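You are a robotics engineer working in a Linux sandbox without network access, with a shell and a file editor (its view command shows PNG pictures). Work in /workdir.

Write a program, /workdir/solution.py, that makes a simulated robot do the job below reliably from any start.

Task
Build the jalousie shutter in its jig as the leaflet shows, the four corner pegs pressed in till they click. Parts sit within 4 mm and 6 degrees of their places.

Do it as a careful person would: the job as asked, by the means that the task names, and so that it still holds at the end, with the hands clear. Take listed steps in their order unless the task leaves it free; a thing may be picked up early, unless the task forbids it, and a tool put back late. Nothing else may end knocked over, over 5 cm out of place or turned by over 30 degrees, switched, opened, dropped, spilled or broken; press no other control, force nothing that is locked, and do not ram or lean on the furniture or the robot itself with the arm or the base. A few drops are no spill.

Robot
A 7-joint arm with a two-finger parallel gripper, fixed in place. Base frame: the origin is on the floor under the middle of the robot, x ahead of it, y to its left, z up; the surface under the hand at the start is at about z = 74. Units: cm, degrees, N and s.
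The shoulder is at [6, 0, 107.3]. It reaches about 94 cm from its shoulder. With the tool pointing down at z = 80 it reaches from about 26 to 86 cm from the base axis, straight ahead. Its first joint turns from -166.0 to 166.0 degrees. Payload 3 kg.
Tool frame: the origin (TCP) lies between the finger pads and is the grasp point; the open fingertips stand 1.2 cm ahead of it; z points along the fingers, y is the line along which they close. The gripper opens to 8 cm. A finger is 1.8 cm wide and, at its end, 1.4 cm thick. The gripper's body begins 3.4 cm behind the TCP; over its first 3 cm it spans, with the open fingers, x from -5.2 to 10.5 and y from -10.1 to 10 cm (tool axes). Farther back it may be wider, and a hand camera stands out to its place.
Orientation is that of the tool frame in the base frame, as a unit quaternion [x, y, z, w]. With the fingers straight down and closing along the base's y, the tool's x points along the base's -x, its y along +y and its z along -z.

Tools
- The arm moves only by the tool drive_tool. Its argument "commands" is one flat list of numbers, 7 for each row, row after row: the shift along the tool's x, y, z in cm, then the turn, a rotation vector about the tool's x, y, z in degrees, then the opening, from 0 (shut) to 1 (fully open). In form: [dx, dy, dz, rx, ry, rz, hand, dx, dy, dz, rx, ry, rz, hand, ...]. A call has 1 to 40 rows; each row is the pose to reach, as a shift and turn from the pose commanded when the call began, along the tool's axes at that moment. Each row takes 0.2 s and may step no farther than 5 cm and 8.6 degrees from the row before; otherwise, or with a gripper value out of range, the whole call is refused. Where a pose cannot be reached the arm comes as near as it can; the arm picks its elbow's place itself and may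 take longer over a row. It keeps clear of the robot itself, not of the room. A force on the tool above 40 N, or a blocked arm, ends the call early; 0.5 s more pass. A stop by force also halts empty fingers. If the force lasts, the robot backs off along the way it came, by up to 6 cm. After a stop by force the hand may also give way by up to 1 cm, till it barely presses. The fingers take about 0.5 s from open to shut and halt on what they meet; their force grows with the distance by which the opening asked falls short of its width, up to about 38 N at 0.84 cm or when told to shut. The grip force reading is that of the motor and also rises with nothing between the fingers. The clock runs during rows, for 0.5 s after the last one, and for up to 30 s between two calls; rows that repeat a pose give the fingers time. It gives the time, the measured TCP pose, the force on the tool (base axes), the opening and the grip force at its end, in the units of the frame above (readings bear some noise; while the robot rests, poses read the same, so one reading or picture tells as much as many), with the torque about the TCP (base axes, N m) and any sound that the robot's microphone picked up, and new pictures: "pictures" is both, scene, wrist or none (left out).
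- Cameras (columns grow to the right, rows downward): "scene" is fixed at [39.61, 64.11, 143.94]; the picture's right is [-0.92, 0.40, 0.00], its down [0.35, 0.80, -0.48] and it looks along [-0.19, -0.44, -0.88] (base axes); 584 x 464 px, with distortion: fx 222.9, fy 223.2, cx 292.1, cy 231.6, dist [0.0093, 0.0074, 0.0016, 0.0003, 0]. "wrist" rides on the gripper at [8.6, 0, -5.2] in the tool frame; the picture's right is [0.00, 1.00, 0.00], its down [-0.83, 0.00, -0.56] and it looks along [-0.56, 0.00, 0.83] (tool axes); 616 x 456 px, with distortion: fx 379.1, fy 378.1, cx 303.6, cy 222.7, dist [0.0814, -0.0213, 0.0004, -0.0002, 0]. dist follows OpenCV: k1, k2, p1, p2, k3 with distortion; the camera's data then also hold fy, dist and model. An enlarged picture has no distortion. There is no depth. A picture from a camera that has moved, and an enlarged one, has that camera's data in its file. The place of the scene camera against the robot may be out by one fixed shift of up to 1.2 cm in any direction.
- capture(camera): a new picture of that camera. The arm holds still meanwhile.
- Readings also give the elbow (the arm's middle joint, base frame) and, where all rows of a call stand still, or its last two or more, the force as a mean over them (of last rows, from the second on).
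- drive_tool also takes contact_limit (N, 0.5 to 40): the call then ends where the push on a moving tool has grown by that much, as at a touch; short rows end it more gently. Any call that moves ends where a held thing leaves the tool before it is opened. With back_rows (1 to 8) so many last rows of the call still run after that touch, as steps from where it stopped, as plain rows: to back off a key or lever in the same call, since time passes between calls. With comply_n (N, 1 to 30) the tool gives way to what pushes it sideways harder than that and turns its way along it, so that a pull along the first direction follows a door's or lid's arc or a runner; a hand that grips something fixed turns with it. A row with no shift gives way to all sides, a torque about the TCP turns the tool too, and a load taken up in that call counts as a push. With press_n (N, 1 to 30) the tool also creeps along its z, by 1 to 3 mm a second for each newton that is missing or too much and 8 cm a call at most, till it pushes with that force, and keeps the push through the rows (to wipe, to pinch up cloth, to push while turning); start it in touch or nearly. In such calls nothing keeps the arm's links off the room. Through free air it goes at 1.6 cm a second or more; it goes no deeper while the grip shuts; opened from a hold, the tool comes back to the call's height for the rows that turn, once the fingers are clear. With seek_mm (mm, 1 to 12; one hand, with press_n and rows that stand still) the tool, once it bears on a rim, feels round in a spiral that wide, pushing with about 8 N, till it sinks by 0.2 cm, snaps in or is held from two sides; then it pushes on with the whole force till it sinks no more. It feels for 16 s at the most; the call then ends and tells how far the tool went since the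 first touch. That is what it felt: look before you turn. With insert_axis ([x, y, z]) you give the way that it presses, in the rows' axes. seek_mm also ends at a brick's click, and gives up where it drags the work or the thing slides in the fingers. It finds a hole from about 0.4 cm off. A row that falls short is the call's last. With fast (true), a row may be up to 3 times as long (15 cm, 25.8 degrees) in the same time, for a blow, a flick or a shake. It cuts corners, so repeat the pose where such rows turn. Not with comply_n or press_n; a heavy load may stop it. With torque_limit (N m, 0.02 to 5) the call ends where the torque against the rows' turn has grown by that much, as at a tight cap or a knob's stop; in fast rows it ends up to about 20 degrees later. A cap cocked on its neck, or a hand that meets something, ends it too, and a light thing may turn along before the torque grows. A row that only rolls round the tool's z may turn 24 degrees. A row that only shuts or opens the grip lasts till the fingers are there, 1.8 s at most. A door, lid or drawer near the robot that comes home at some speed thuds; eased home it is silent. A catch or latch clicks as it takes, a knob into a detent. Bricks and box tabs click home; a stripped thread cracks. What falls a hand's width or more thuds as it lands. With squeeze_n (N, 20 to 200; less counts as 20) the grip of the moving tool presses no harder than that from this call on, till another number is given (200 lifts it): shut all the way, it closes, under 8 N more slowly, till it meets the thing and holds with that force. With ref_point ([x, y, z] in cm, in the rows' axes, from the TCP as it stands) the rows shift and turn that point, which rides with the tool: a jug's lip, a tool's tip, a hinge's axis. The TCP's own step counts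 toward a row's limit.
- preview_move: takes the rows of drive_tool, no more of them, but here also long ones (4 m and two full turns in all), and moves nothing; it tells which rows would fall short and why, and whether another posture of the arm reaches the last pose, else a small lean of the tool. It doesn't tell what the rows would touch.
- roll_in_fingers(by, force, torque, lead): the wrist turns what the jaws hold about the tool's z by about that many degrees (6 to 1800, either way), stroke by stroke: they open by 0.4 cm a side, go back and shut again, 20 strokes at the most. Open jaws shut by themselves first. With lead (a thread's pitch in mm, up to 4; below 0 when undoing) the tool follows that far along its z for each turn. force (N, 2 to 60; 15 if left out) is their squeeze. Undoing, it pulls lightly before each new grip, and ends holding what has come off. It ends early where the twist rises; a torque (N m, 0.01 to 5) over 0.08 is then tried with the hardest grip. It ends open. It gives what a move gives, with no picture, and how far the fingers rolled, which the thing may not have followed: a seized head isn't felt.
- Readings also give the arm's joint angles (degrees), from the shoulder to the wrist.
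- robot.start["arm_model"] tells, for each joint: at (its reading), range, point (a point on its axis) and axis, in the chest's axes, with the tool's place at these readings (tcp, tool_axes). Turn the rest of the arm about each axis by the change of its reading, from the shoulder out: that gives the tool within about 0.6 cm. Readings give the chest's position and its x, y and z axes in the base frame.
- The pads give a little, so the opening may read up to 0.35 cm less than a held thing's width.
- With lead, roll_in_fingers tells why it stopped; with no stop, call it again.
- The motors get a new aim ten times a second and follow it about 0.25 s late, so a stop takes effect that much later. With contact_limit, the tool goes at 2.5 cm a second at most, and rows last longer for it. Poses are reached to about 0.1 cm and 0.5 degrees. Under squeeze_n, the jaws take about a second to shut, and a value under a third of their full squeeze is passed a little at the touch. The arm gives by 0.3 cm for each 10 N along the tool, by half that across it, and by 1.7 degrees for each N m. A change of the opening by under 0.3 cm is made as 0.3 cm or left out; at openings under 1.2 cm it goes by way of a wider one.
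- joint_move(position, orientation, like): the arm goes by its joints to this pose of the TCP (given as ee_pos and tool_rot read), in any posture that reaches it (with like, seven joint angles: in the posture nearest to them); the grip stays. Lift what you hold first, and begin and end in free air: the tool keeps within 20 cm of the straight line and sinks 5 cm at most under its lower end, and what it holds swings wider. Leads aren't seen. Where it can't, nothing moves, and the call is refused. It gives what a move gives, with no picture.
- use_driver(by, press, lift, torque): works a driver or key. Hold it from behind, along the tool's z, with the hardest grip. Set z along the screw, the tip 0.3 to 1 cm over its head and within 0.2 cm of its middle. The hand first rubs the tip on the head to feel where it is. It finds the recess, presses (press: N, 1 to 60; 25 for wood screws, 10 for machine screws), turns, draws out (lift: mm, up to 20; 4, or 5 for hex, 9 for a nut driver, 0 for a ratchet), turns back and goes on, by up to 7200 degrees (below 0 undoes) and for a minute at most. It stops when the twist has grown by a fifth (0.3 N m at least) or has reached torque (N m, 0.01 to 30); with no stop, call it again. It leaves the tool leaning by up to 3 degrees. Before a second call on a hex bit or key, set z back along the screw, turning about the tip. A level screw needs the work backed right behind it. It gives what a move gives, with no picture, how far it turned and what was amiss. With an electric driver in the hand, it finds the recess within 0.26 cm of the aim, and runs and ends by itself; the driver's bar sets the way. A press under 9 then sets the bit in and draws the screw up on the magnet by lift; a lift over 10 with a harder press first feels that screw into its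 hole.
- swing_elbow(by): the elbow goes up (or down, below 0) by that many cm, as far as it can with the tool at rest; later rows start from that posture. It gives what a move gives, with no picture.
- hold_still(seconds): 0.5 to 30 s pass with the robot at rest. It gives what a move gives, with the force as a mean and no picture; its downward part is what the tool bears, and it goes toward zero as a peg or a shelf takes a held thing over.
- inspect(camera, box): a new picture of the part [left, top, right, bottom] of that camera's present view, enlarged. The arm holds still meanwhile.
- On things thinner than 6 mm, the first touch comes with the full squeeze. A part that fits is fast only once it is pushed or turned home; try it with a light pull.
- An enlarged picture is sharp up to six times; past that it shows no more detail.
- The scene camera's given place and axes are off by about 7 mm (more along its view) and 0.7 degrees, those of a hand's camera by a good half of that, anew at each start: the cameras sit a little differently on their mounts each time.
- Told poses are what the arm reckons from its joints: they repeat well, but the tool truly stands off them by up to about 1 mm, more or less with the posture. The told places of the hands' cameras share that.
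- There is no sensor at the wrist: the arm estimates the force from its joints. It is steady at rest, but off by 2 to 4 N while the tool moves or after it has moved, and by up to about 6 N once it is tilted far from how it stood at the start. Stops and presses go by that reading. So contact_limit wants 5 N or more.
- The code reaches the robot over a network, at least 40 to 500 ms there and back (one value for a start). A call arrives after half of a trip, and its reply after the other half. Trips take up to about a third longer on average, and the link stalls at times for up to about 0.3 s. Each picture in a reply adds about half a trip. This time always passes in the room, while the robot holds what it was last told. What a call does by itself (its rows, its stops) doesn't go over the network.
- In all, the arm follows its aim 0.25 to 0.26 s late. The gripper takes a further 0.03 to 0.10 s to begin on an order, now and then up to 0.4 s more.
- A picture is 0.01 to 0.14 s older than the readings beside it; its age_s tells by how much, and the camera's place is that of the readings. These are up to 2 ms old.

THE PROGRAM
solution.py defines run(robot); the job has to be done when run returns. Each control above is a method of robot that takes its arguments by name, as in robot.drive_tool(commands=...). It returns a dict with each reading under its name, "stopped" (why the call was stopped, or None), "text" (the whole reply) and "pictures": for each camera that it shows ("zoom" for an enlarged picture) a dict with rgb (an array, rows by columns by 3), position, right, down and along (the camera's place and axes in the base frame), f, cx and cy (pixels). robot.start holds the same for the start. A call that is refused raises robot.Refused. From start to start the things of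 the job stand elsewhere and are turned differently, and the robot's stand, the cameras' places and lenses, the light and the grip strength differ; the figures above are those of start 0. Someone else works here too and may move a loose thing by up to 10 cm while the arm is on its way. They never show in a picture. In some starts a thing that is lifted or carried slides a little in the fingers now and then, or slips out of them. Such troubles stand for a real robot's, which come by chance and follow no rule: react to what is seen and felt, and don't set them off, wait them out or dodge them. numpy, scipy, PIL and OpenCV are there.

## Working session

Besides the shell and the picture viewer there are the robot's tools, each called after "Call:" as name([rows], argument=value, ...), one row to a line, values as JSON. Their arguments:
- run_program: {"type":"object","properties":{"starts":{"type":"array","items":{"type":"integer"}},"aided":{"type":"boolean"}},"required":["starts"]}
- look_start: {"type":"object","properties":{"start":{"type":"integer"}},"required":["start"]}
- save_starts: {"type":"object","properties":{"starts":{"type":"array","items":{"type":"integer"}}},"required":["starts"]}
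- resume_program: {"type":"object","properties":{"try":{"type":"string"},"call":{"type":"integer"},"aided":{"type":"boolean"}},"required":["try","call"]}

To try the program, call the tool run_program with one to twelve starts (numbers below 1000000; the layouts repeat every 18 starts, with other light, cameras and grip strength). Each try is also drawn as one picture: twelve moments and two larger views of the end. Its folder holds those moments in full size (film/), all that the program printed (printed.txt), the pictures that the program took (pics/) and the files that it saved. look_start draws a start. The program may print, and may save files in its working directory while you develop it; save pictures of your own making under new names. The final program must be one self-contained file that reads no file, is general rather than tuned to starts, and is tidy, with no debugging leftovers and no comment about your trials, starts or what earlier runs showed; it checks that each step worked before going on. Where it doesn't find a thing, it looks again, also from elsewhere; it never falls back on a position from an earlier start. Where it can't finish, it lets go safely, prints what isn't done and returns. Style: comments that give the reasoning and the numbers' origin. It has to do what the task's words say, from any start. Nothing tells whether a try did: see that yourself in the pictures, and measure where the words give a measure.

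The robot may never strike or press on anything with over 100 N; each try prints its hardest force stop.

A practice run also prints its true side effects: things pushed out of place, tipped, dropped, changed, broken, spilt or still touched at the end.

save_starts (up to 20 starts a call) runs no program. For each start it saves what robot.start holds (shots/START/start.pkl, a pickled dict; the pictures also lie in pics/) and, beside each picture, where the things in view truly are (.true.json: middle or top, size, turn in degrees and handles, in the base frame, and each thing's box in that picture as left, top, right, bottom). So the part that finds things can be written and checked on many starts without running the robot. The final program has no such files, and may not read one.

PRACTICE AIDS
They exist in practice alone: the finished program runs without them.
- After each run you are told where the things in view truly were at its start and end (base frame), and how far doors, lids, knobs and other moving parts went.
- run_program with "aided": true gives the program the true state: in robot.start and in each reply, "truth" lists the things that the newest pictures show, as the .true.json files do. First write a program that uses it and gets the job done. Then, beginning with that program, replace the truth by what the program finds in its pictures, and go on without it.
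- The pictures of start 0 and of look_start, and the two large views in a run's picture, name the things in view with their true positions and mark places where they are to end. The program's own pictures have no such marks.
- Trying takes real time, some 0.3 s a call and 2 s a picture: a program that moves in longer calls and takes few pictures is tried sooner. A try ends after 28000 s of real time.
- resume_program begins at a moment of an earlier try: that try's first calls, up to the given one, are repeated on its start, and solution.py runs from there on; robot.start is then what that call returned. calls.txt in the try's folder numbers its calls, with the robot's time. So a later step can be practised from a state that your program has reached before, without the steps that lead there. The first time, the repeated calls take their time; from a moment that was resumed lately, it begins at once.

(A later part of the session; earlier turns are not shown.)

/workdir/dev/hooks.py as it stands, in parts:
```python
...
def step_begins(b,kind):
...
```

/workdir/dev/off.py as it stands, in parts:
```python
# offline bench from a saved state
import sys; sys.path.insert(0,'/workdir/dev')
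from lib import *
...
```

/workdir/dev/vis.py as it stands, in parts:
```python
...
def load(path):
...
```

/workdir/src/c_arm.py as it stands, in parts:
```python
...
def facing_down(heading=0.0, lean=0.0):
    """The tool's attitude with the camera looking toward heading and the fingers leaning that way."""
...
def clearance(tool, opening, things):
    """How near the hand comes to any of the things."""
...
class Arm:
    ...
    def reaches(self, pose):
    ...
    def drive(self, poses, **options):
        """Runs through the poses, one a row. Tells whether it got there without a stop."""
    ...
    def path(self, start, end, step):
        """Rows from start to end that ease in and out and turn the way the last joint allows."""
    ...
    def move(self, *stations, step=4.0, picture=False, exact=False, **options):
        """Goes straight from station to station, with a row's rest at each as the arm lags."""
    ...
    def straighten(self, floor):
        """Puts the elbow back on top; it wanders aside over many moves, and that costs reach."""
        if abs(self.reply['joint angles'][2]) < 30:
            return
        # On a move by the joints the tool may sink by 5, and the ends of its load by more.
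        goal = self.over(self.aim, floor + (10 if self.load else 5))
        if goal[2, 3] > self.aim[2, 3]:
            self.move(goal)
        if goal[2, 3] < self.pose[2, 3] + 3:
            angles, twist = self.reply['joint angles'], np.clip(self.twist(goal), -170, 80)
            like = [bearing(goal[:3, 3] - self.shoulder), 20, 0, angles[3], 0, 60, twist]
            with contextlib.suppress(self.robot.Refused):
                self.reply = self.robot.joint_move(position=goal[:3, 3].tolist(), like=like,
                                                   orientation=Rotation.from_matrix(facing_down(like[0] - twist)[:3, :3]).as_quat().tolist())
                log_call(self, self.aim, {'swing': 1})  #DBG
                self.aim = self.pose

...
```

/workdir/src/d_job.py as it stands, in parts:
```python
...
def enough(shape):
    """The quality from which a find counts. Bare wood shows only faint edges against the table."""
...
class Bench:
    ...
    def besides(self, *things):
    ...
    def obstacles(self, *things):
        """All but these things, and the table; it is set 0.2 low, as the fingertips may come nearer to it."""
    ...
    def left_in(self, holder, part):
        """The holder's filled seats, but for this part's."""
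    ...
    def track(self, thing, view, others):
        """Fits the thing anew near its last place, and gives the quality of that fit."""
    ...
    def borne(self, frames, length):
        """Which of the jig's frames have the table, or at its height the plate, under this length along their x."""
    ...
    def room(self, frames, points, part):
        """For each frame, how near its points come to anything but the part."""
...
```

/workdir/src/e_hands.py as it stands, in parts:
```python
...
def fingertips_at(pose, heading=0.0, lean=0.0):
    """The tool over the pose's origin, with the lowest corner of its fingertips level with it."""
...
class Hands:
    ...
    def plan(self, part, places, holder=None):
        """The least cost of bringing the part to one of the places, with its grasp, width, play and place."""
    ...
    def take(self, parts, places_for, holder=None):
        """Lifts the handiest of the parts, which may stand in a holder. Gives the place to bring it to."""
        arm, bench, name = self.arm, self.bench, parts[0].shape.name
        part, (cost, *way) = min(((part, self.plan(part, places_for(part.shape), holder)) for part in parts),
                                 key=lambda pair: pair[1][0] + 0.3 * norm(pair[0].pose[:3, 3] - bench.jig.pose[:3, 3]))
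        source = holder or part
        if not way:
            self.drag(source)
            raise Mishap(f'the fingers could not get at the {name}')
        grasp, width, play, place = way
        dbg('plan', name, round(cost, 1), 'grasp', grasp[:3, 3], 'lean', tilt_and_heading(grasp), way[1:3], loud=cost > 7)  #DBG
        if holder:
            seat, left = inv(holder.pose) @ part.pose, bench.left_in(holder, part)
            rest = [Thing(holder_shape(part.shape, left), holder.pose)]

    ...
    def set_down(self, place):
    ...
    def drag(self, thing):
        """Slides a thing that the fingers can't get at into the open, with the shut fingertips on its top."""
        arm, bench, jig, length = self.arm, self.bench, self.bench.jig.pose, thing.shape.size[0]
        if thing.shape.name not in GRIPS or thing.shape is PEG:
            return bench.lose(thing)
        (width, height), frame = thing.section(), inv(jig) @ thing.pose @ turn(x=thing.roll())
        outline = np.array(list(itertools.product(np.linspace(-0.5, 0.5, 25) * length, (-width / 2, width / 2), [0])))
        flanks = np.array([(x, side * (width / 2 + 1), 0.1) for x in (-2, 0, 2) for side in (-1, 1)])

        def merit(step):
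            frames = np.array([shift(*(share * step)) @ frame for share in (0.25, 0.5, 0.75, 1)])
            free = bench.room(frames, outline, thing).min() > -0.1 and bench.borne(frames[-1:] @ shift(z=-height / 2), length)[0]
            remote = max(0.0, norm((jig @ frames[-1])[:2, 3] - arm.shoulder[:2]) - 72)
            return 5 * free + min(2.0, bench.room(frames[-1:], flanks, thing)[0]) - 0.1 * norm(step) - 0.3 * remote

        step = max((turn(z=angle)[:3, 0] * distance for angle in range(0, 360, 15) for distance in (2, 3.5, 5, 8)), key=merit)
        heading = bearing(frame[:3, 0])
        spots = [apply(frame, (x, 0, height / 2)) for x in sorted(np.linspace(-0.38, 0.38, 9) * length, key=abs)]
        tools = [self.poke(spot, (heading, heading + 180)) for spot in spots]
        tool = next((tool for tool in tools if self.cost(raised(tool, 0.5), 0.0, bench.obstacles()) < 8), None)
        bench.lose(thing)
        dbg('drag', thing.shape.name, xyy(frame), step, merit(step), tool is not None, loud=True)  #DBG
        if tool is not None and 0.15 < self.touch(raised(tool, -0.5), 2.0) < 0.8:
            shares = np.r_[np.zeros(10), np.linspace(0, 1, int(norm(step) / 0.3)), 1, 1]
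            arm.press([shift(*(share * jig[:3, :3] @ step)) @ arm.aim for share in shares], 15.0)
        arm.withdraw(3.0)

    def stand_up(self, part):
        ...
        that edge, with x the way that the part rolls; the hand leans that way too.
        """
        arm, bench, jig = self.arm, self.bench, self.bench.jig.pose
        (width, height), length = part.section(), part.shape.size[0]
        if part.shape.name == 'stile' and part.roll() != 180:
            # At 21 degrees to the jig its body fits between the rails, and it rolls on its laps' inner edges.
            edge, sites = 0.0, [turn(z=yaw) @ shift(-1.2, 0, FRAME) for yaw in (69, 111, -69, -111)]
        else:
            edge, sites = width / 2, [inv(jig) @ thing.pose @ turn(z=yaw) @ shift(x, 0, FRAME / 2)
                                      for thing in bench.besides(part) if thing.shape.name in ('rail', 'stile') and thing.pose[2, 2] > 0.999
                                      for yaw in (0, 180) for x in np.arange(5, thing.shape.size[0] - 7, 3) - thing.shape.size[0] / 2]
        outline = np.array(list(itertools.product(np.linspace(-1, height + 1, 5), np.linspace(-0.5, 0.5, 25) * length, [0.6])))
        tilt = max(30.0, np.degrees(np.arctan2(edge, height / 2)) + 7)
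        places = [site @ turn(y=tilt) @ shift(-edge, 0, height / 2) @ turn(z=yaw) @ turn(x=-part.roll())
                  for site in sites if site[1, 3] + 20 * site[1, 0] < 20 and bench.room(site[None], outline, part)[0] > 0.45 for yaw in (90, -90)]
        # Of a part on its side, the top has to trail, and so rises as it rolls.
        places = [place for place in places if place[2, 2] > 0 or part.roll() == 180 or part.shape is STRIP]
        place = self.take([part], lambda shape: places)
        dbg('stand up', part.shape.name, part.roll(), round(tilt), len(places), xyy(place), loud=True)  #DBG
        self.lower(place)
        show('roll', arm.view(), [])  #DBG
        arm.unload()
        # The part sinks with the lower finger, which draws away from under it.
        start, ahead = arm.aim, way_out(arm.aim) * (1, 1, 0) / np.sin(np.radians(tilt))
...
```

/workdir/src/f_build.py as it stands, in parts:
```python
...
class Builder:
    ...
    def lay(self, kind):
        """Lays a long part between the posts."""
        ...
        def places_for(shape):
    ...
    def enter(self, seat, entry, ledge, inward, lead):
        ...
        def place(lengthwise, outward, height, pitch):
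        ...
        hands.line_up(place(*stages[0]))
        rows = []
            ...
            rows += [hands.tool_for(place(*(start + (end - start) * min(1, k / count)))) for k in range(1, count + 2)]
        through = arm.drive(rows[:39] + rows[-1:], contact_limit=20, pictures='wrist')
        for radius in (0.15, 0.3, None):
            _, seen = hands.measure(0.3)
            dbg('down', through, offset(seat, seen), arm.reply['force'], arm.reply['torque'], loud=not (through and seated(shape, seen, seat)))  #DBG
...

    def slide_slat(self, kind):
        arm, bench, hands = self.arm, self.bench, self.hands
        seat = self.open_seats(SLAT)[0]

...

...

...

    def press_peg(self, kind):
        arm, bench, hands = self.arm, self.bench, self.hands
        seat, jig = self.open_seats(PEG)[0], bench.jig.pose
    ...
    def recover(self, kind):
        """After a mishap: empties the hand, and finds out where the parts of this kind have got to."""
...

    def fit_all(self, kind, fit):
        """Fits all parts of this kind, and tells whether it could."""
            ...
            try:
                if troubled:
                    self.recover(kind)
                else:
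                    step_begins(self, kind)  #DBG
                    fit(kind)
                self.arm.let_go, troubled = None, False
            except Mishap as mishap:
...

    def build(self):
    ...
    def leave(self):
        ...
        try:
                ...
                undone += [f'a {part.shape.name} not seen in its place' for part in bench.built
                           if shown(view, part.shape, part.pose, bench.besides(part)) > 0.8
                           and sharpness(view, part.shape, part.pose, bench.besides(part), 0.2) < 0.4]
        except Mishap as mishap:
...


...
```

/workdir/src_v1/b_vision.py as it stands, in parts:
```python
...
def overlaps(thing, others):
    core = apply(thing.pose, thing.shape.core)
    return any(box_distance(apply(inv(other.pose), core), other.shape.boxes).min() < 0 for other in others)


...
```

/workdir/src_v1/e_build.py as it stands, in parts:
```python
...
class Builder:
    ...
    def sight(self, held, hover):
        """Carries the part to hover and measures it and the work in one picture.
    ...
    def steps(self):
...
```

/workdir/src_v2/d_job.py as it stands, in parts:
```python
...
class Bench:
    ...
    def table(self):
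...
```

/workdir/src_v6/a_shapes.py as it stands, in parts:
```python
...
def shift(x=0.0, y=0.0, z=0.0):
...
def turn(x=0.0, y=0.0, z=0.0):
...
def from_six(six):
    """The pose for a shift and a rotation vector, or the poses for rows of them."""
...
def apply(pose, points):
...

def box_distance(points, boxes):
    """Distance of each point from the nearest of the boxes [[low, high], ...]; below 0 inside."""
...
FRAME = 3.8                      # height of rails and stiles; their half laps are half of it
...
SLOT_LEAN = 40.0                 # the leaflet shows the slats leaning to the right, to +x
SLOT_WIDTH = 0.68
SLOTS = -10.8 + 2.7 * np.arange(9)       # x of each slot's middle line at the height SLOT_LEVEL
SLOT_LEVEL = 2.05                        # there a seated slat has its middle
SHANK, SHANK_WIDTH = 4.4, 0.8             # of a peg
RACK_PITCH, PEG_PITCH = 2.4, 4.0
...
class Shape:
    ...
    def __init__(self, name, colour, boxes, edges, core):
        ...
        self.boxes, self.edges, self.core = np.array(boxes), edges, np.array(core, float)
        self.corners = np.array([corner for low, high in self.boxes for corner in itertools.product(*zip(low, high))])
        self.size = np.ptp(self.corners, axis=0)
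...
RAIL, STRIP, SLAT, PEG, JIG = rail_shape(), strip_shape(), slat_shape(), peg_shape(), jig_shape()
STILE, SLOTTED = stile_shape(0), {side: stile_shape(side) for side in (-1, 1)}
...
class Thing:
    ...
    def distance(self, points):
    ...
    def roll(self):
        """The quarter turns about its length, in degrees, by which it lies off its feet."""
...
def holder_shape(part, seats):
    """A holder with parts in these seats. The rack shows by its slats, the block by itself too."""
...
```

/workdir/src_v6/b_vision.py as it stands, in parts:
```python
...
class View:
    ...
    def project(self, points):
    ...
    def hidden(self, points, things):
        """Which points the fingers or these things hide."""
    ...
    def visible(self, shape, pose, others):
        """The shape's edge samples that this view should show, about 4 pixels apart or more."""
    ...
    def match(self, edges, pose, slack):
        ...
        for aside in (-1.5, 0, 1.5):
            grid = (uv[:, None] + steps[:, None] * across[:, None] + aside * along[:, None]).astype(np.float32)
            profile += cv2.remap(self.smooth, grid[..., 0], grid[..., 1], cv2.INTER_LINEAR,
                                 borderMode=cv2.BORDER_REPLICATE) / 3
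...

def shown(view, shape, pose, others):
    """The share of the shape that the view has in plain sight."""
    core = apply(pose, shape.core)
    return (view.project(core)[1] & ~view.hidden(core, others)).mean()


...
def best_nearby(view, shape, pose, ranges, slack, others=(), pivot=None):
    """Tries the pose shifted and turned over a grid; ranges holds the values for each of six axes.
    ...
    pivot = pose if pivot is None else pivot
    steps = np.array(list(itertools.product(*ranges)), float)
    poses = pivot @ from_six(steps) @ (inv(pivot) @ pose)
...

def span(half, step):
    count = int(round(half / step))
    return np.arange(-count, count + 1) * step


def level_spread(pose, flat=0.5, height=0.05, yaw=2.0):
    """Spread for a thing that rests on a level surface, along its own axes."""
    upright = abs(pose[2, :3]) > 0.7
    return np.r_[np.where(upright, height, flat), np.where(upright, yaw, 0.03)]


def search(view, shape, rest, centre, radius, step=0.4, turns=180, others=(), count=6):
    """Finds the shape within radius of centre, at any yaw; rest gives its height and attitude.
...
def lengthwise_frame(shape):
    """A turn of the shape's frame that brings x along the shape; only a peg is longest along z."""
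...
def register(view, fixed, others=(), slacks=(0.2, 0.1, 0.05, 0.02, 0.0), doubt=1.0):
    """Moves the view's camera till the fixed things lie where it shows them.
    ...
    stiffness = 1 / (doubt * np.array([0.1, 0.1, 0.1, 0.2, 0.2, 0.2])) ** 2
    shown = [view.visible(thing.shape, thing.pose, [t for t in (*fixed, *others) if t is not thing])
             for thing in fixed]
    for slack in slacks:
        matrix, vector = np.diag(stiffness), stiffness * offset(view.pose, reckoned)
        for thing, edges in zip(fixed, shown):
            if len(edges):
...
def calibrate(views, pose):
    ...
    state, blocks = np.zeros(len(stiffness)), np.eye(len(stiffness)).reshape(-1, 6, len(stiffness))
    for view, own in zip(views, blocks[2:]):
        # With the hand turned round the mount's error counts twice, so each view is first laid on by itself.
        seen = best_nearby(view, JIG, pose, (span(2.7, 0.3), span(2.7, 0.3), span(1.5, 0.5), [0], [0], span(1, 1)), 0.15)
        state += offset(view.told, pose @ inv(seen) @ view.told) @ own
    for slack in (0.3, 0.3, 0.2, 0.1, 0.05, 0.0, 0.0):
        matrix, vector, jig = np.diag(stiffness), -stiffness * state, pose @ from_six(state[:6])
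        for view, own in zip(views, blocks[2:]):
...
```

```bash
cd /workdir; awk '{ if (length($0)>118 && $0 !~ /#DBG$/) print FILENAME":"FNR": "length($0)": "$0 }' src/*.py
cat > dev/lint.py <<'E'
import ast,re,sys
s=''.join(l for f in sorted(__import__('glob').glob('/workdir/src/*.py')) for l in open(f) if not l.rstrip().endswith('#DBG'))
t=ast.parse(s)
names=[n.id for n in ast.walk(t) if isinstance(n,ast.Name) and isinstance(n.ctx,ast.Load)]+[n.attr for n in ast.walk(t) if isinstance(n,ast.Attribute) and isinstance(n.ctx,ast.Load)]
for n in ast.walk(t):
    if isinstance(n,(ast.FunctionDef,ast.ClassDef)) and n.name not in names and not n.name.startswith('__'): print('unused def',n.name)
    if isinstance(n,ast.Attribute) and isinstance(n.ctx,ast.Store) and n.attr not in names: print('unused attr',n.attr)
    if isinstance(n,ast.FunctionDef):
        loads={m.id for m in ast.walk(n) if isinstance(m,ast.Name) and isinstance(m.ctx,ast.Load)}
        st={m.id for m in ast.walk(n) if isinstance(m,ast.Name) and isinstance(m.ctx,ast.Store)}|{a.arg for a in n.args.args}
        for x in st-loads-{'_','self'}: print('unused local',n.name,x)
for n in t.body:
    if isinstance(n,ast.Assign):
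        for m in ast.walk(n):
            if isinstance(m,ast.Name) and isinstance(m.ctx,ast.Store) and m.id not in names: print('unused global',m.id)
import builtins
defined=set(dir(builtins))|{m.id for m in ast.walk(t) if isinstance(m,ast.Name) and isinstance(m.ctx,ast.Store)}|{m.name for m in ast.walk(t) if isinstance(m,(ast.FunctionDef,ast.ClassDef))}|{m.arg for m in ast.walk(t) if isinstance(m,ast.arg)}|{(a.asname or a.name) for m in ast.walk(t) if isinstance(m,(ast.Import,ast.ImportFrom)) for a in m.names}|{m.name for m in ast.walk(t) if isinstance(m,ast.ExceptHandler)}
print('undefined',{n.id for n in ast.walk(t) if isinstance(n,ast.Name)}-defined)
print('long',sum(len(l)>120 for l in s.splitlines()),'of',len(s.splitlines()))
E
python3 dev/lint.py
```

```text
src/b_vision.py:157: 121:     return np.where(edges[:, 12] > 0, first * second < 0, np.maximum(first, second) > 0.04 * norm(eyes, axis=1)[:, None])
src/b_vision.py:224: 122:     return any(other.distance(apply(thing.pose, thing.shape.core)).min() < 0 or other.distance(thing.corners).min() < -0.4
src/b_vision.py:319: 124:     poses = from_six(np.c_[spots[left], Rotation.from_euler('ZYX', np.c_[yaws[left], slopes[left], rolls]).as_rotvec(True)])
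src/b_vision.py:350: 126:         tried = (np.resize(poses, (keep, 1, 4, 4)) @ frame) @ from_six(steps.reshape(-1, 6)).reshape(keep, 30, 4, 4) @ frame.T
src/b_vision.py:394: 121:         seen = best_nearby(view, JIG, pose, (span(2.7, 0.3), span(2.7, 0.3), span(1.5, 0.5), [0], [0], span(1, 1)), 0.15)
src/c_arm.py:79: 127:         pitch = np.degrees(np.arctan2(out, up) + np.arccos((stretch ** 2 + 39.3 ** 2 - 32.7 ** 2) / (2 * 39.3 * stretch))) + 12
src/c_arm.py:148: 122:         up, down = (station[2, 3] > pose[2, 3] + 0.1 for station, pose in ((stations[0], self.aim), (stations[-1], goal)))
src/c_arm.py:177: 141:                                                    orientation=Rotation.from_matrix(facing_down(like[0] - twist)[:3, :3]).as_quat().tolist())
src/d_job.py:85: 124:             for _, pose in itertools.chain(*(search(view, JIG, rest, (0, 0), 95, step=1.5, count=3)[:2] for view in views)):
src/d_job.py:128: 123:         """Forgets the loose things that this view shows to be gone, and looks for missing ones that stand on the table."""
src/d_job.py:131: 124:             if shown(view, thing.shape, thing.pose, others) > 0.8 and self.track(thing, view, others) < enough(thing.shape):
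src/d_job.py:141: 128:             hits = search(view, shape, shift(z=self.table + rest), self.jig.pose[:3, 3], 75, turns=turns, others=self.besides())
src/d_job.py:145: 126:                 if count and score > enough(shape) and shown(view, shape, pose, others) > 0.8 and not overlaps(thing, others):
src/d_job.py:213: 141:         on_table = (apply(self.jig.pose, 0.8 * ends + 0.2 * middle[:, None])[..., :2] @ self.area[:, :2].T + self.area[:, 2] < 0).all((1, 2))
src/d_job.py:220: 119:         return np.min([thing.distance(points) for thing in self.besides(part)], axis=0).reshape(len(frames), -1).min(1)
src/e_hands.py:69: 125:         tries = sum(norm(tool[:3, 3] - pose[:3, 3]) < 1.5 and abs(tool[:3, 1] @ pose[:3, 1]) > 0.93 for pose in self.blocked)
src/e_hands.py:79: 127:             others.append(Thing(holder_shape(part.shape, self.bench.left_in(holder, part) * (part.shape is PEG)), holder.pose))
src/e_hands.py:94: 119:                                  key=lambda pair: pair[1][0] + 0.3 * norm(pair[0].pose[:3, 3] - bench.jig.pose[:3, 3]))
src/e_hands.py:152: 126:         spread = np.array(grip.spread)[[0, 2, 1, 3, 5, 4] if abs(load.pose[1, 2]) > 0.7 else slice(6)]      # held on its side
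src/e_hands.py:182: 124:         self.told = self.told @ register(view, bench.fixed, [Thing(arm.load.shape, view.tool @ arm.load.pose)], doubt=doubt)
src/e_hands.py:195: 121:         vias = [shift(*(-(place[1, 3] + 6) * jig[:3, 1])) @ goal] * int(arm.load.shape.size[0] > 30 and place[1, 3] > -5)
src/e_hands.py:231: 122:         poses = [(abs(lean), fingertips_at(jig @ shift(*point), heading, lean)) for heading in headings for lean in leans]
src/e_hands.py:260: 136:             return self.cost(jig @ site @ stages[0][1] @ turn(z=yaw) @ grasp, 4.4, others) + self.cost(jig @ place @ grasp, 1.0, others)
src/e_hands.py:268: 122:         self.set_down(self.take([slat], lambda shape: [seesaw @ turn(z=way) @ turn(x=-slat.roll()) for way in (90, -90)]))
src/e_hands.py:293: 129:             free = bench.room(frames, outline, thing).min() > -0.1 and bench.borne(frames[-1:] @ shift(z=-height / 2), length)[0]
src/e_hands.py:297: 126:         step = max((turn(z=angle)[:3, 0] * distance for angle in range(0, 360, 15) for distance in (2, 3.5, 5, 8)), key=merit)
src/e_hands.py:323: 140:                                       for thing in bench.besides(part) if thing.shape.name in ('rail', 'stile') and thing.pose[2, 2] > 0.999
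src/e_hands.py:324: 134:                                       for yaw in (0, 180) for x in np.arange(5, thing.shape.size[0] - 7, 3) - thing.shape.size[0] / 2]
src/e_hands.py:325: 127:         outline = np.array(list(itertools.product(np.linspace(-1, height + 1, 5), np.linspace(-0.5, 0.5, 25) * length, [0.6])))
src/e_hands.py:328: 146:                   for site in sites if site[1, 3] + 20 * site[1, 0] < 20 and bench.room(site[None], outline, part)[0] > 0.45 for yaw in (90, -90)]
src/f_build.py:46: 126:             return self.hands.take([Thing(kind, holder.pose @ bench.seats[kind][end]) for end in (0, -1)], places_for, holder)
src/f_build.py:102: 135:             return shift(*(-outward * inward)) @ seat @ shift(lead * lengthwise, 0, height) @ pivot @ turn(y=lead * pitch) @ inv(pivot)
src/f_build.py:140: 120:             return min(0.25, *(clearance(tool, 2.0, bench.obstacles()) for tool in tools)) - (not arm.reaches(tools[0]))
src/f_build.py:147: 119:             # Its lower edge passes under the slots' lips, 3.65 out, with 0.1 to spare only if it rides on their ramps.
src/f_build.py:168: 126:             pose = best_nearby(view, SLAT, home, ([0], [0], np.arange(0, 3.7, 0.1), [0], span(12, 1), [0]), 0.04, bench.fixed)
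src/f_build.py:298: 130:         for kind, fit in ((RAIL, self.lay), (STILE, self.lay), (SLAT, self.slide_slat), (STRIP, self.lay), (PEG, self.press_peg)):
unused def run
unused local take cost
unused local enter through
unused local slide_slat kind
unused local press_peg kind
unused global SLOT_WIDTH
undefined set()
long 32 of 1789
```

```bash
cd /workdir; python3 - <<'E'
import sys; sys.path.insert(0,'/workdir/dev'); from sub import *
sub('a', "SLOT_WIDTH = 0.68\n", "")
sub('a', "SHANK, SHANK_WIDTH = 4.4, 0.8             # of a peg", "SHANK, SHANK_WIDTH = 4.4, 0.8            # of a peg")
sub('b', "    return np.where(edges[:, 12] > 0, first * second < 0, np.maximum(first, second) > 0.04 * norm(eyes, axis=1)[:, None])",
"    grazing = 0.04 * norm(eyes, axis=1)[:, None]\n    return np.where(edges[:, 12] > 0, first * second < 0, np.maximum(first, second) > grazing)")
sub('b', """    return any(other.distance(apply(thing.pose, thing.shape.core)).min() < 0 or other.distance(thing.corners).min() < -0.4
               for other in others)""", """    core = apply(thing.pose, thing.shape.core)
    return any(other.distance(core).min() < 0 or other.distance(thing.corners).min() < -0.4 for other in others)""")
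sub('b', """    poses = from_six(np.c_[spots[left], Rotation.from_euler('ZYX', np.c_[yaws[left], slopes[left], rolls]).as_rotvec(True)])
    return poses @ lengthwise_frame(shape).T""", """    turns = Rotation.from_euler('ZYX', np.c_[yaws[left], slopes[left], rolls]).as_rotvec(degrees=True)
    return from_six(np.c_[spots[left], turns]) @ lengthwise_frame(shape).T""")
sub('b', """        tried = (np.resize(poses, (keep, 1, 4, 4)) @ frame) @ from_six(steps.reshape(-1, 6)).reshape(keep, 30, 4, 4) @ frame.T
""", """        moves = frame @ from_six(steps.reshape(-1, 6)) @ frame.T
        tried = np.resize(poses, (keep, 1, 4, 4)) @ moves.reshape(keep, 30, 4, 4)
""")
sub('b', """    for view, own in zip(views, blocks[2:]):
        # With the hand turned round the mount's error counts twice, so each view is first laid on by itself.
        seen = best_nearby(view, JIG, pose, (span(2.7, 0.3), span(2.7, 0.3), span(1.5, 0.5), [0], [0], span(1, 1)), 0.15)
""", """    # With the hand turned round the mount's error counts twice, so each view is first laid on by itself.
    ranges = span(2.7, 0.3), span(2.7, 0.3), span(1.5, 0.5), [0], [0], span(1, 1)
    for view, own in zip(views, blocks[2:]):
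        seen = best_nearby(view, JIG, pose, ranges, 0.15)
""")
sub('b', """    shown = [view.visible(thing.shape, thing.pose, [t for t in (*fixed, *others) if t is not thing])
             for thing in fixed]""", """    samples = [view.visible(thing.shape, thing.pose, [other for other in (*fixed, *others) if other is not thing])
               for thing in fixed]""")
sub('b', "        for thing, edges in zip(fixed, shown):", "        for thing, edges in zip(fixed, samples):")
sub('c', """        pitch = np.degrees(np.arctan2(out, up) + np.arccos((stretch ** 2 + 39.3 ** 2 - 32.7 ** 2) / (2 * 39.3 * stretch))) + 12
""", """        bend = np.arccos((stretch ** 2 + 39.3 ** 2 - 32.7 ** 2) / (2 * 39.3 * stretch))
        pitch = np.degrees(np.arctan2(out, up) + bend) + 12        # the fifth joint's axis is 12 off that line
""")
sub('c', """        up, down = (station[2, 3] > pose[2, 3] + 0.1 for station, pose in ((stations[0], self.aim), (stations[-1], goal)))
        if not self.move(*stations[1 - up:len(stations) - 1 + down], goal, **options):
""", """        if stations[0][2, 3] < self.aim[2, 3] + 0.1:
            del stations[0]
        if stations[-1][2, 3] < goal[2, 3] + 0.1:
            del stations[-1]
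        if not self.move(*stations, goal, **options):
""")
sub('c', """            with contextlib.suppress(self.robot.Refused):
                self.reply = self.robot.joint_move(position=goal[:3, 3].tolist(), like=like,
                                                   orientation=Rotation.from_matrix(facing_down(like[0] - twist)[:3, :3]).as_quat().tolist())
""", """            attitude = Rotation.from_matrix(facing_down(like[0] - twist)[:3, :3]).as_quat().tolist()
            with contextlib.suppress(self.robot.Refused):
                self.reply = self.robot.joint_move(position=goal[:3, 3].tolist(), orientation=attitude, like=like)
""")
sub('d', """            for _, pose in itertools.chain(*(search(view, JIG, rest, (0, 0), 95, step=1.5, count=3)[:2] for view in views)):
""", """            hits = [hit for view in views for hit in search(view, JIG, rest, (0, 0), 95, step=1.5, count=3)[:2]]
            for _, pose in hits:
""")
sub('d', '''        """Forgets the loose things that this view shows to be gone, and looks for missing ones that stand on the table."""
        for thing in list(self.loose):
            others = self.besides(thing)
            if shown(view, thing.shape, thing.pose, others) > 0.8 and self.track(thing, view, others) < enough(thing.shape):
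''', '''        """Forgets the loose things that this view shows to be gone, and looks for missing ones on the table."""
        for thing in list(self.loose):
            others = self.besides(thing)
            if in_sight(view, thing, others) and self.track(thing, view, others) < enough(thing.shape):
''')
sub('d', """            hits = search(view, shape, shift(z=self.table + rest), self.jig.pose[:3, 3], 75, turns=turns, others=self.besides())
""", """            hits = search(view, shape, shift(z=self.table + rest), self.jig.pose[:3, 3], 75,
                          turns=turns, others=self.besides())
""")
sub('d', "shown(view, shape, pose, others) > 0.8 and not overlaps", "in_sight(view, thing, others) and not overlaps")
sub('b', '''def shown(view, shape, pose, others):
    """The share of the shape that the view has in plain sight."""
    core = apply(pose, shape.core)
    return (view.project(core)[1] & ~view.hidden(core, others)).mean()
''', '''def in_sight(view, thing, others):
    """Whether the view has four fifths of the thing's place in plain sight."""
    core = apply(thing.pose, thing.shape.core)
    return (view.project(core)[1] & ~view.hidden(core, others)).mean() > 0.8
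''')
sub('f', "if shown(view, part.shape, part.pose, bench.besides(part)) > 0.8\n", "if in_sight(view, part, bench.besides(part))\n")
sub('d', """        on_table = (apply(self.jig.pose, 0.8 * ends + 0.2 * middle[:, None])[..., :2] @ self.area[:, :2].T + self.area[:, 2] < 0).all((1, 2))
""", """        feet = apply(self.jig.pose, 0.8 * ends + 0.2 * middle[:, None])[..., :2]
        on_table = (feet @ self.area[:, :2].T + self.area[:, 2] < 0).all((1, 2))
""")
sub('d', """        return np.min([thing.distance(points) for thing in self.besides(part)], axis=0).reshape(len(frames), -1).min(1)
""", """        distances = np.min([thing.distance(points) for thing in self.besides(part)], axis=0)
        return distances.reshape(len(frames), -1).min(1)
""")
sub('e', """        tries = sum(norm(tool[:3, 3] - pose[:3, 3]) < 1.5 and abs(tool[:3, 1] @ pose[:3, 1]) > 0.93 for pose in self.blocked)
""", """        tries = sum(norm(tool[:3, 3] - pose[:3, 3]) < 1.5 and abs(tool[:3, 1] @ pose[:3, 1]) > 0.93
                    for pose in self.blocked)
""")
sub('e', """            others.append(Thing(holder_shape(part.shape, self.bench.left_in(holder, part) * (part.shape is PEG)), holder.pose))
""", """            neighbours = self.bench.left_in(holder, part) if part.shape is PEG else []
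            others.append(Thing(holder_shape(part.shape, neighbours), holder.pose))
""")
sub('e', """        part, (cost, *way) = min(((part, self.plan(part, places_for(part.shape), holder)) for part in parts),
                                 key=lambda pair: pair[1][0] + 0.3 * norm(pair[0].pose[:3, 3] - bench.jig.pose[:3, 3]))
        source = holder or part
""", """        plans = {part: self.plan(part, places_for(part.shape), holder) for part in parts}
        part = min(parts, key=lambda part: plans[part][0] + 0.3 * norm((part.pose - bench.jig.pose)[:3, 3]))
        source, way = holder or part, plans[part][1:]
        cost = plans[part][0]  #DBG
""")
sub('e', """        spread = np.array(grip.spread)[[0, 2, 1, 3, 5, 4] if abs(load.pose[1, 2]) > 0.7 else slice(6)]      # held on its side
""", """        on_its_side = abs(load.pose[1, 2]) > 0.7
        spread = np.take(grip.spread, (0, 2, 1, 3, 5, 4) if on_its_side else range(6))
""")
sub('e', """        self.told = self.told @ register(view, bench.fixed, [Thing(arm.load.shape, view.tool @ arm.load.pose)], doubt=doubt)
""", """        held = Thing(arm.load.shape, view.tool @ arm.load.pose)
        self.told = self.told @ register(view, bench.fixed, [held], doubt=doubt)
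""")
sub('e', """        vias = [shift(*(-(place[1, 3] + 6) * jig[:3, 1])) @ goal] * int(arm.load.shape.size[0] > 30 and place[1, 3] > -5)
""", """        swings_wide = arm.load.shape.size[0] > 30 and place[1, 3] > -5
        vias = [shift(*(-(place[1, 3] + 6) * jig[:3, 1])) @ goal] if swings_wide else []
""")
sub('e', """        poses = [(abs(lean), fingertips_at(jig @ shift(*point), heading, lean)) for heading in headings for lean in leans]
""", """        poses = [(abs(lean), fingertips_at(jig @ shift(*point), heading, lean))
                 for heading, lean in itertools.product(headings, leans)]
""")
sub('e', """            return self.cost(jig @ site @ stages[0][1] @ turn(z=yaw) @ grasp, 4.4, others) + self.cost(jig @ place @ grasp, 1.0, others)
""", """            return (self.cost(jig @ site @ stages[0][1] @ turn(z=yaw) @ grasp, 4.4, others)
                    + self.cost(jig @ place @ grasp, 1.0, others))
""")
sub('e', """        self.set_down(self.take([slat], lambda shape: [seesaw @ turn(z=way) @ turn(x=-slat.roll()) for way in (90, -90)]))
""", """        rests = [seesaw @ turn(z=way) @ turn(x=-slat.roll()) for way in (90, -90)]
        self.set_down(self.take([slat], lambda shape: rests))
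""")
sub('e', """            free = bench.room(frames, outline, thing).min() > -0.1 and bench.borne(frames[-1:] @ shift(z=-height / 2), length)[0]
""", """            free = (bench.room(frames, outline, thing).min() > -0.1
                    and bench.borne(frames[-1:] @ shift(z=-height / 2), length)[0])
""")
sub('e', """        step = max((turn(z=angle)[:3, 0] * distance for angle in range(0, 360, 15) for distance in (2, 3.5, 5, 8)), key=merit)
""", """        steps = [turn(z=angle)[:3, 0] * distance for angle in range(0, 360, 15) for distance in (2, 3.5, 5, 8)]
        step = max(steps, key=merit)
""")
sub('e', """            edge, sites = width / 2, [inv(jig) @ thing.pose @ turn(z=yaw) @ shift(x, 0, FRAME / 2)
                                      for thing in bench.besides(part) if thing.shape.name in ('rail', 'stile') and thing.pose[2, 2] > 0.999
                                      for yaw in (0, 180) for x in np.arange(5, thing.shape.size[0] - 7, 3) - thing.shape.size[0] / 2]
        outline = np.array(list(itertools.product(np.linspace(-1, height + 1, 5), np.linspace(-0.5, 0.5, 25) * length, [0.6])))
        tilt = max(30.0, np.degrees(np.arctan2(edge, height / 2)) + 7)
        places = [site @ turn(y=tilt) @ shift(-edge, 0, height / 2) @ turn(z=yaw) @ turn(x=-part.roll())
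                  for site in sites if site[1, 3] + 20 * site[1, 0] < 20 and bench.room(site[None], outline, part)[0] > 0.45 for yaw in (90, -90)]
""", """            beds = [thing for thing in bench.besides(part)
                    if thing.shape.name in ('rail', 'stile') and thing.pose[2, 2] > 0.999]
            edge = width / 2
            sites = [inv(jig) @ bed.pose @ turn(z=yaw) @ shift(x - bed.shape.size[0] / 2, 0, FRAME / 2)
                     for bed in beds for yaw in (0, 180) for x in np.arange(5, bed.shape.size[0] - 7, 3)]
        # The part needs room to roll, and the hand mustn't lean toward the leaflet.
        outline = grid(np.linspace(-1, height + 1, 5), np.linspace(-0.5, 0.5, 25) * length, [0.6])
        sites = [site for site in sites
                 if bench.room(site[None], outline, part)[0] > 0.45 and apply(site, 20 * X)[1] < 20]
        tilt = max(30.0, np.degrees(np.arctan2(edge, height / 2)) + 7)
        places = [site @ turn(y=tilt) @ shift(-edge, 0, height / 2) @ turn(z=yaw) @ turn(x=-part.roll())
                  for site in sites for yaw in (90, -90)]
""")
sub('e', "outline = np.array(list(itertools.product(np.linspace(-0.5, 0.5, 25) * length, (-width / 2, width / 2), [0])))",
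         "outline = grid(np.linspace(-0.5, 0.5, 25) * length, (-width / 2, width / 2), [0])")
sub('e', "flanks = np.array([(x, side * (width / 2 + 1), 0.1) for x in (-2, 0, 2) for side in (-1, 1)])",
         "flanks = grid((-2, 0, 2), (-width / 2 - 1, width / 2 + 1), [0.1])")
sub('b', "steps = np.array(list(itertools.product(*ranges)), float)", "steps = grid(*ranges)")
sub('b', """            grid = (uv[:, None] + steps[:, None] * across[:, None] + aside * along[:, None]).astype(np.float32)
            profile += cv2.remap(self.smooth, grid[..., 0], grid[..., 1], cv2.INTER_LINEAR,""",
"""            spots = (uv[:, None] + steps[:, None] * across[:, None] + aside * along[:, None]).astype(np.float32)
            profile += cv2.remap(self.smooth, spots[..., 0], spots[..., 1], cv2.INTER_LINEAR,""")
sub('b', """def span(half, step):
    count = int(round(half / step))
    return np.arange(-count, count + 1) * step


""", "")
sub('a', """def box_distance(points, boxes):""", """def span(half, step):
    count = int(round(half / step))
    return np.arange(-count, count + 1) * step


def grid(*ranges):
    return np.array(list(itertools.product(*ranges)), float)


def box_distance(points, boxes):""")
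sub('a', "self.corners = np.array([corner for low, high in self.boxes for corner in itertools.product(*zip(low, high))])",
         "self.corners = np.vstack([grid(*solid.T) for solid in self.boxes])")
sub('f', """            return self.hands.take([Thing(kind, holder.pose @ bench.seats[kind][end]) for end in (0, -1)], places_for, holder)
""", """            ends = [Thing(kind, holder.pose @ bench.seats[kind][end]) for end in (0, -1)]
            return self.hands.take(ends, places_for, holder)
""")
sub('f', """            return shift(*(-outward * inward)) @ seat @ shift(lead * lengthwise, 0, height) @ pivot @ turn(y=lead * pitch) @ inv(pivot)
""", """            level = shift(*(-outward * inward)) @ seat @ shift(lead * lengthwise, 0, height)
            return level @ pivot @ turn(y=lead * pitch) @ inv(pivot)
""")
sub('f', """        through = arm.drive(rows[:39] + rows[-1:], contact_limit=20, pictures='wrist')
""", """        arm.drive(rows[:39] + rows[-1:], contact_limit=20, pictures='wrist')
        through = not arm.reply['stopped']  #DBG
""")
sub('f', """            return min(0.25, *(clearance(tool, 2.0, bench.obstacles()) for tool in tools)) - (not arm.reaches(tools[0]))
""", """            least = min(clearance(tool, 2.0, bench.obstacles()) for tool in tools)
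            return min(0.25, least) - (not arm.reaches(tools[0]))
""")
sub('f', """            # Its lower edge passes under the slots' lips, 3.65 out, with 0.1 to spare only if it rides on their ramps.
""", """            # Its lower edge passes under the slots' lips, 3.65 out, with 0.1 to spare only if it rides
            # on their ramps. So it is aimed into the ramps, and more so with each try.
""")
sub('f', """            pose = best_nearby(view, SLAT, home, ([0], [0], np.arange(0, 3.7, 0.1), [0], span(12, 1), [0]), 0.04, bench.fixed)
""", """            stuck = [0], [0], np.arange(0, 3.7, 0.1), [0], span(12, 1), [0]        # out of its slots, and askew
            pose = best_nearby(view, SLAT, home, stuck, 0.04, bench.fixed)
""")
sub('f', """        for kind, fit in ((RAIL, self.lay), (STILE, self.lay), (SLAT, self.slide_slat), (STRIP, self.lay), (PEG, self.press_peg)):
            if not self.fit_all(kind, fit):
""", """        for kind in (RAIL, STILE, SLAT, STRIP, PEG):
            if not self.fit_all(kind):
""")
sub('f', "    def fit_all(self, kind, fit):", "    def fit_all(self, kind):")
sub('f', """                if troubled:
                    self.recover(kind)
                else:
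                    step_begins(self, kind)  #DBG
                    fit(kind)
""", """                troubled or step_begins(self, kind)  #DBG
                if troubled:
                    self.recover(kind)
                elif kind is SLAT:
                    self.slide_slat()
                elif kind is PEG:
                    self.press_peg()
                else:
                    self.lay(kind)
""")
sub('f', "    def slide_slat(self, kind):\n", '    def slide_slat(self):\n        """Slides a slat into the next pair of slots."""\n')
sub('f', "    def press_peg(self, kind):\n", '    def press_peg(self):\n        """Stands a peg in the next corner\'s hole and presses it home."""\n')
E
python3 dev/lint.py; grep -n "shown(" src/*.py dev/*.py | head
```

```text
unused def run
undefined set()
long 0 of 1829
```

```bash
cd /workdir; python3 dev/build.py final; grep -n "dbg\|show(\|RESUME\|_N\[" solution.py; sed -n '/^# Building/,$p' solution.py | sed -n '/def recover/,$p'; cp -r src src_v7
```

```text
1829 lines
    def recover(self, kind):
        """After a mishap: empties the hand, and finds out where the parts of this kind have got to."""
        bench = self.bench
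        self.arm.straighten(bench.top)
        if self.arm.load:
            self.hands.put_back()
        bench.seek(kind)
        # A part that turns out to be in a seat, or well on its way into one, stays there.
        for part, seat in itertools.product(bench.known(kind.name), self.open_seats(kind)):
            place = inv(bench.jig.pose @ seat) @ part.pose
            foot = apply(place, -part.shape.size[2] / 2 * Z)
            if kind in HOLDERS and norm(foot[:2]) < 0.5 and foot[2] < 1.2 and place[2, 2] > 0.9:
                bench.lose(part)
                (self.seat_slat if kind is SLAT else self.seat_peg)(seat)
            elif kind not in HOLDERS and not part.roll() and seated(part.shape, place, np.eye(4)):
                bench.loose.remove(part)
                bench.built.append(part)

    def fit_all(self, kind):
        """Fits all parts of this kind, and tells whether it could."""
        mishaps, troubled = 0, False
        while self.open_seats(kind) and mishaps <= SPARE_TRIES:
            try:
                if troubled:
                    self.recover(kind)
                elif kind is SLAT:
                    self.slide_slat()
                elif kind is PEG:
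                    self.press_peg()
                else:
                    self.lay(kind)
                self.arm.let_go, troubled = None, False
            except Mishap as mishap:
                print(f'Looking again, as {mishap}.')
                mishaps, troubled = mishaps + 1, True
        return not self.open_seats(kind)

    def build(self):
        for spare in (2, 1, 0):
            try:
                self.bench.explore()
                break
            except Mishap:
                if not spare:
                    raise
        for kind in (RAIL, STILE, SLAT, STRIP, PEG):
            if not self.fit_all(kind):
                raise Mishap(f'the tries for the {kind.name}s are used up')

    def leave(self):
        """Sets down what is still held, takes the hand clear, and gives what the last look shows undone."""
        arm, bench = self.arm, self.bench
        undone = [f'{count - len(bench.placed(kind.name))} {kind.name}(s) not fitted'
                  for kind, count in KIT.items() if len(bench.placed(kind.name)) < count]
        try:
            if arm.load:
                self.hands.put_back()
            if bench.built:
                view = bench.look_at((0, 0, 2), 33, [90, 270])
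                register(view, bench.fixed)
                undone += [f'a {part.shape.name} not seen in its place' for part in bench.built
                           if in_sight(view, part, bench.besides(part))
                           and sharpness(view, part.shape, part.pose, bench.besides(part), 0.2) < 0.4]
        except Mishap as mishap:
            undone.append(str(mishap))
            if arm.load:
                # It is let go where it stands, but not before it rests on something.
                arm.feel(at_height(arm.aim, bench.table), 6.0)
                self.hands.release(arm.reply['opening'] + 1.0)
        return undone


def seated(shape, pose, seat):
    """Whether a long part lies in its seat; on a post or a ridge, an end would be 0.3 or more too high."""
    ends = apply(inv(seat) @ pose, [(-shape.size[0] / 2, 0, 0), (shape.size[0] / 2, 0, 0)])
    return abs(ends[:, 1:]).max() < 0.28 and abs(ends[:, 0].mean()) < 0.35


def run(robot):
    builder = Builder(robot)
    try:
        builder.build()
    except Mishap as mishap:
        print(f'Giving up, as {mishap}.')
    undone = builder.leave()
    print('Not done: ' + '; '.join(undone) + '.' if undone else 'The shutter is built and its four pegs are home.')
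```

```bash
cd /workdir; python3 dev/build.py
```

```text
1946 lines
```

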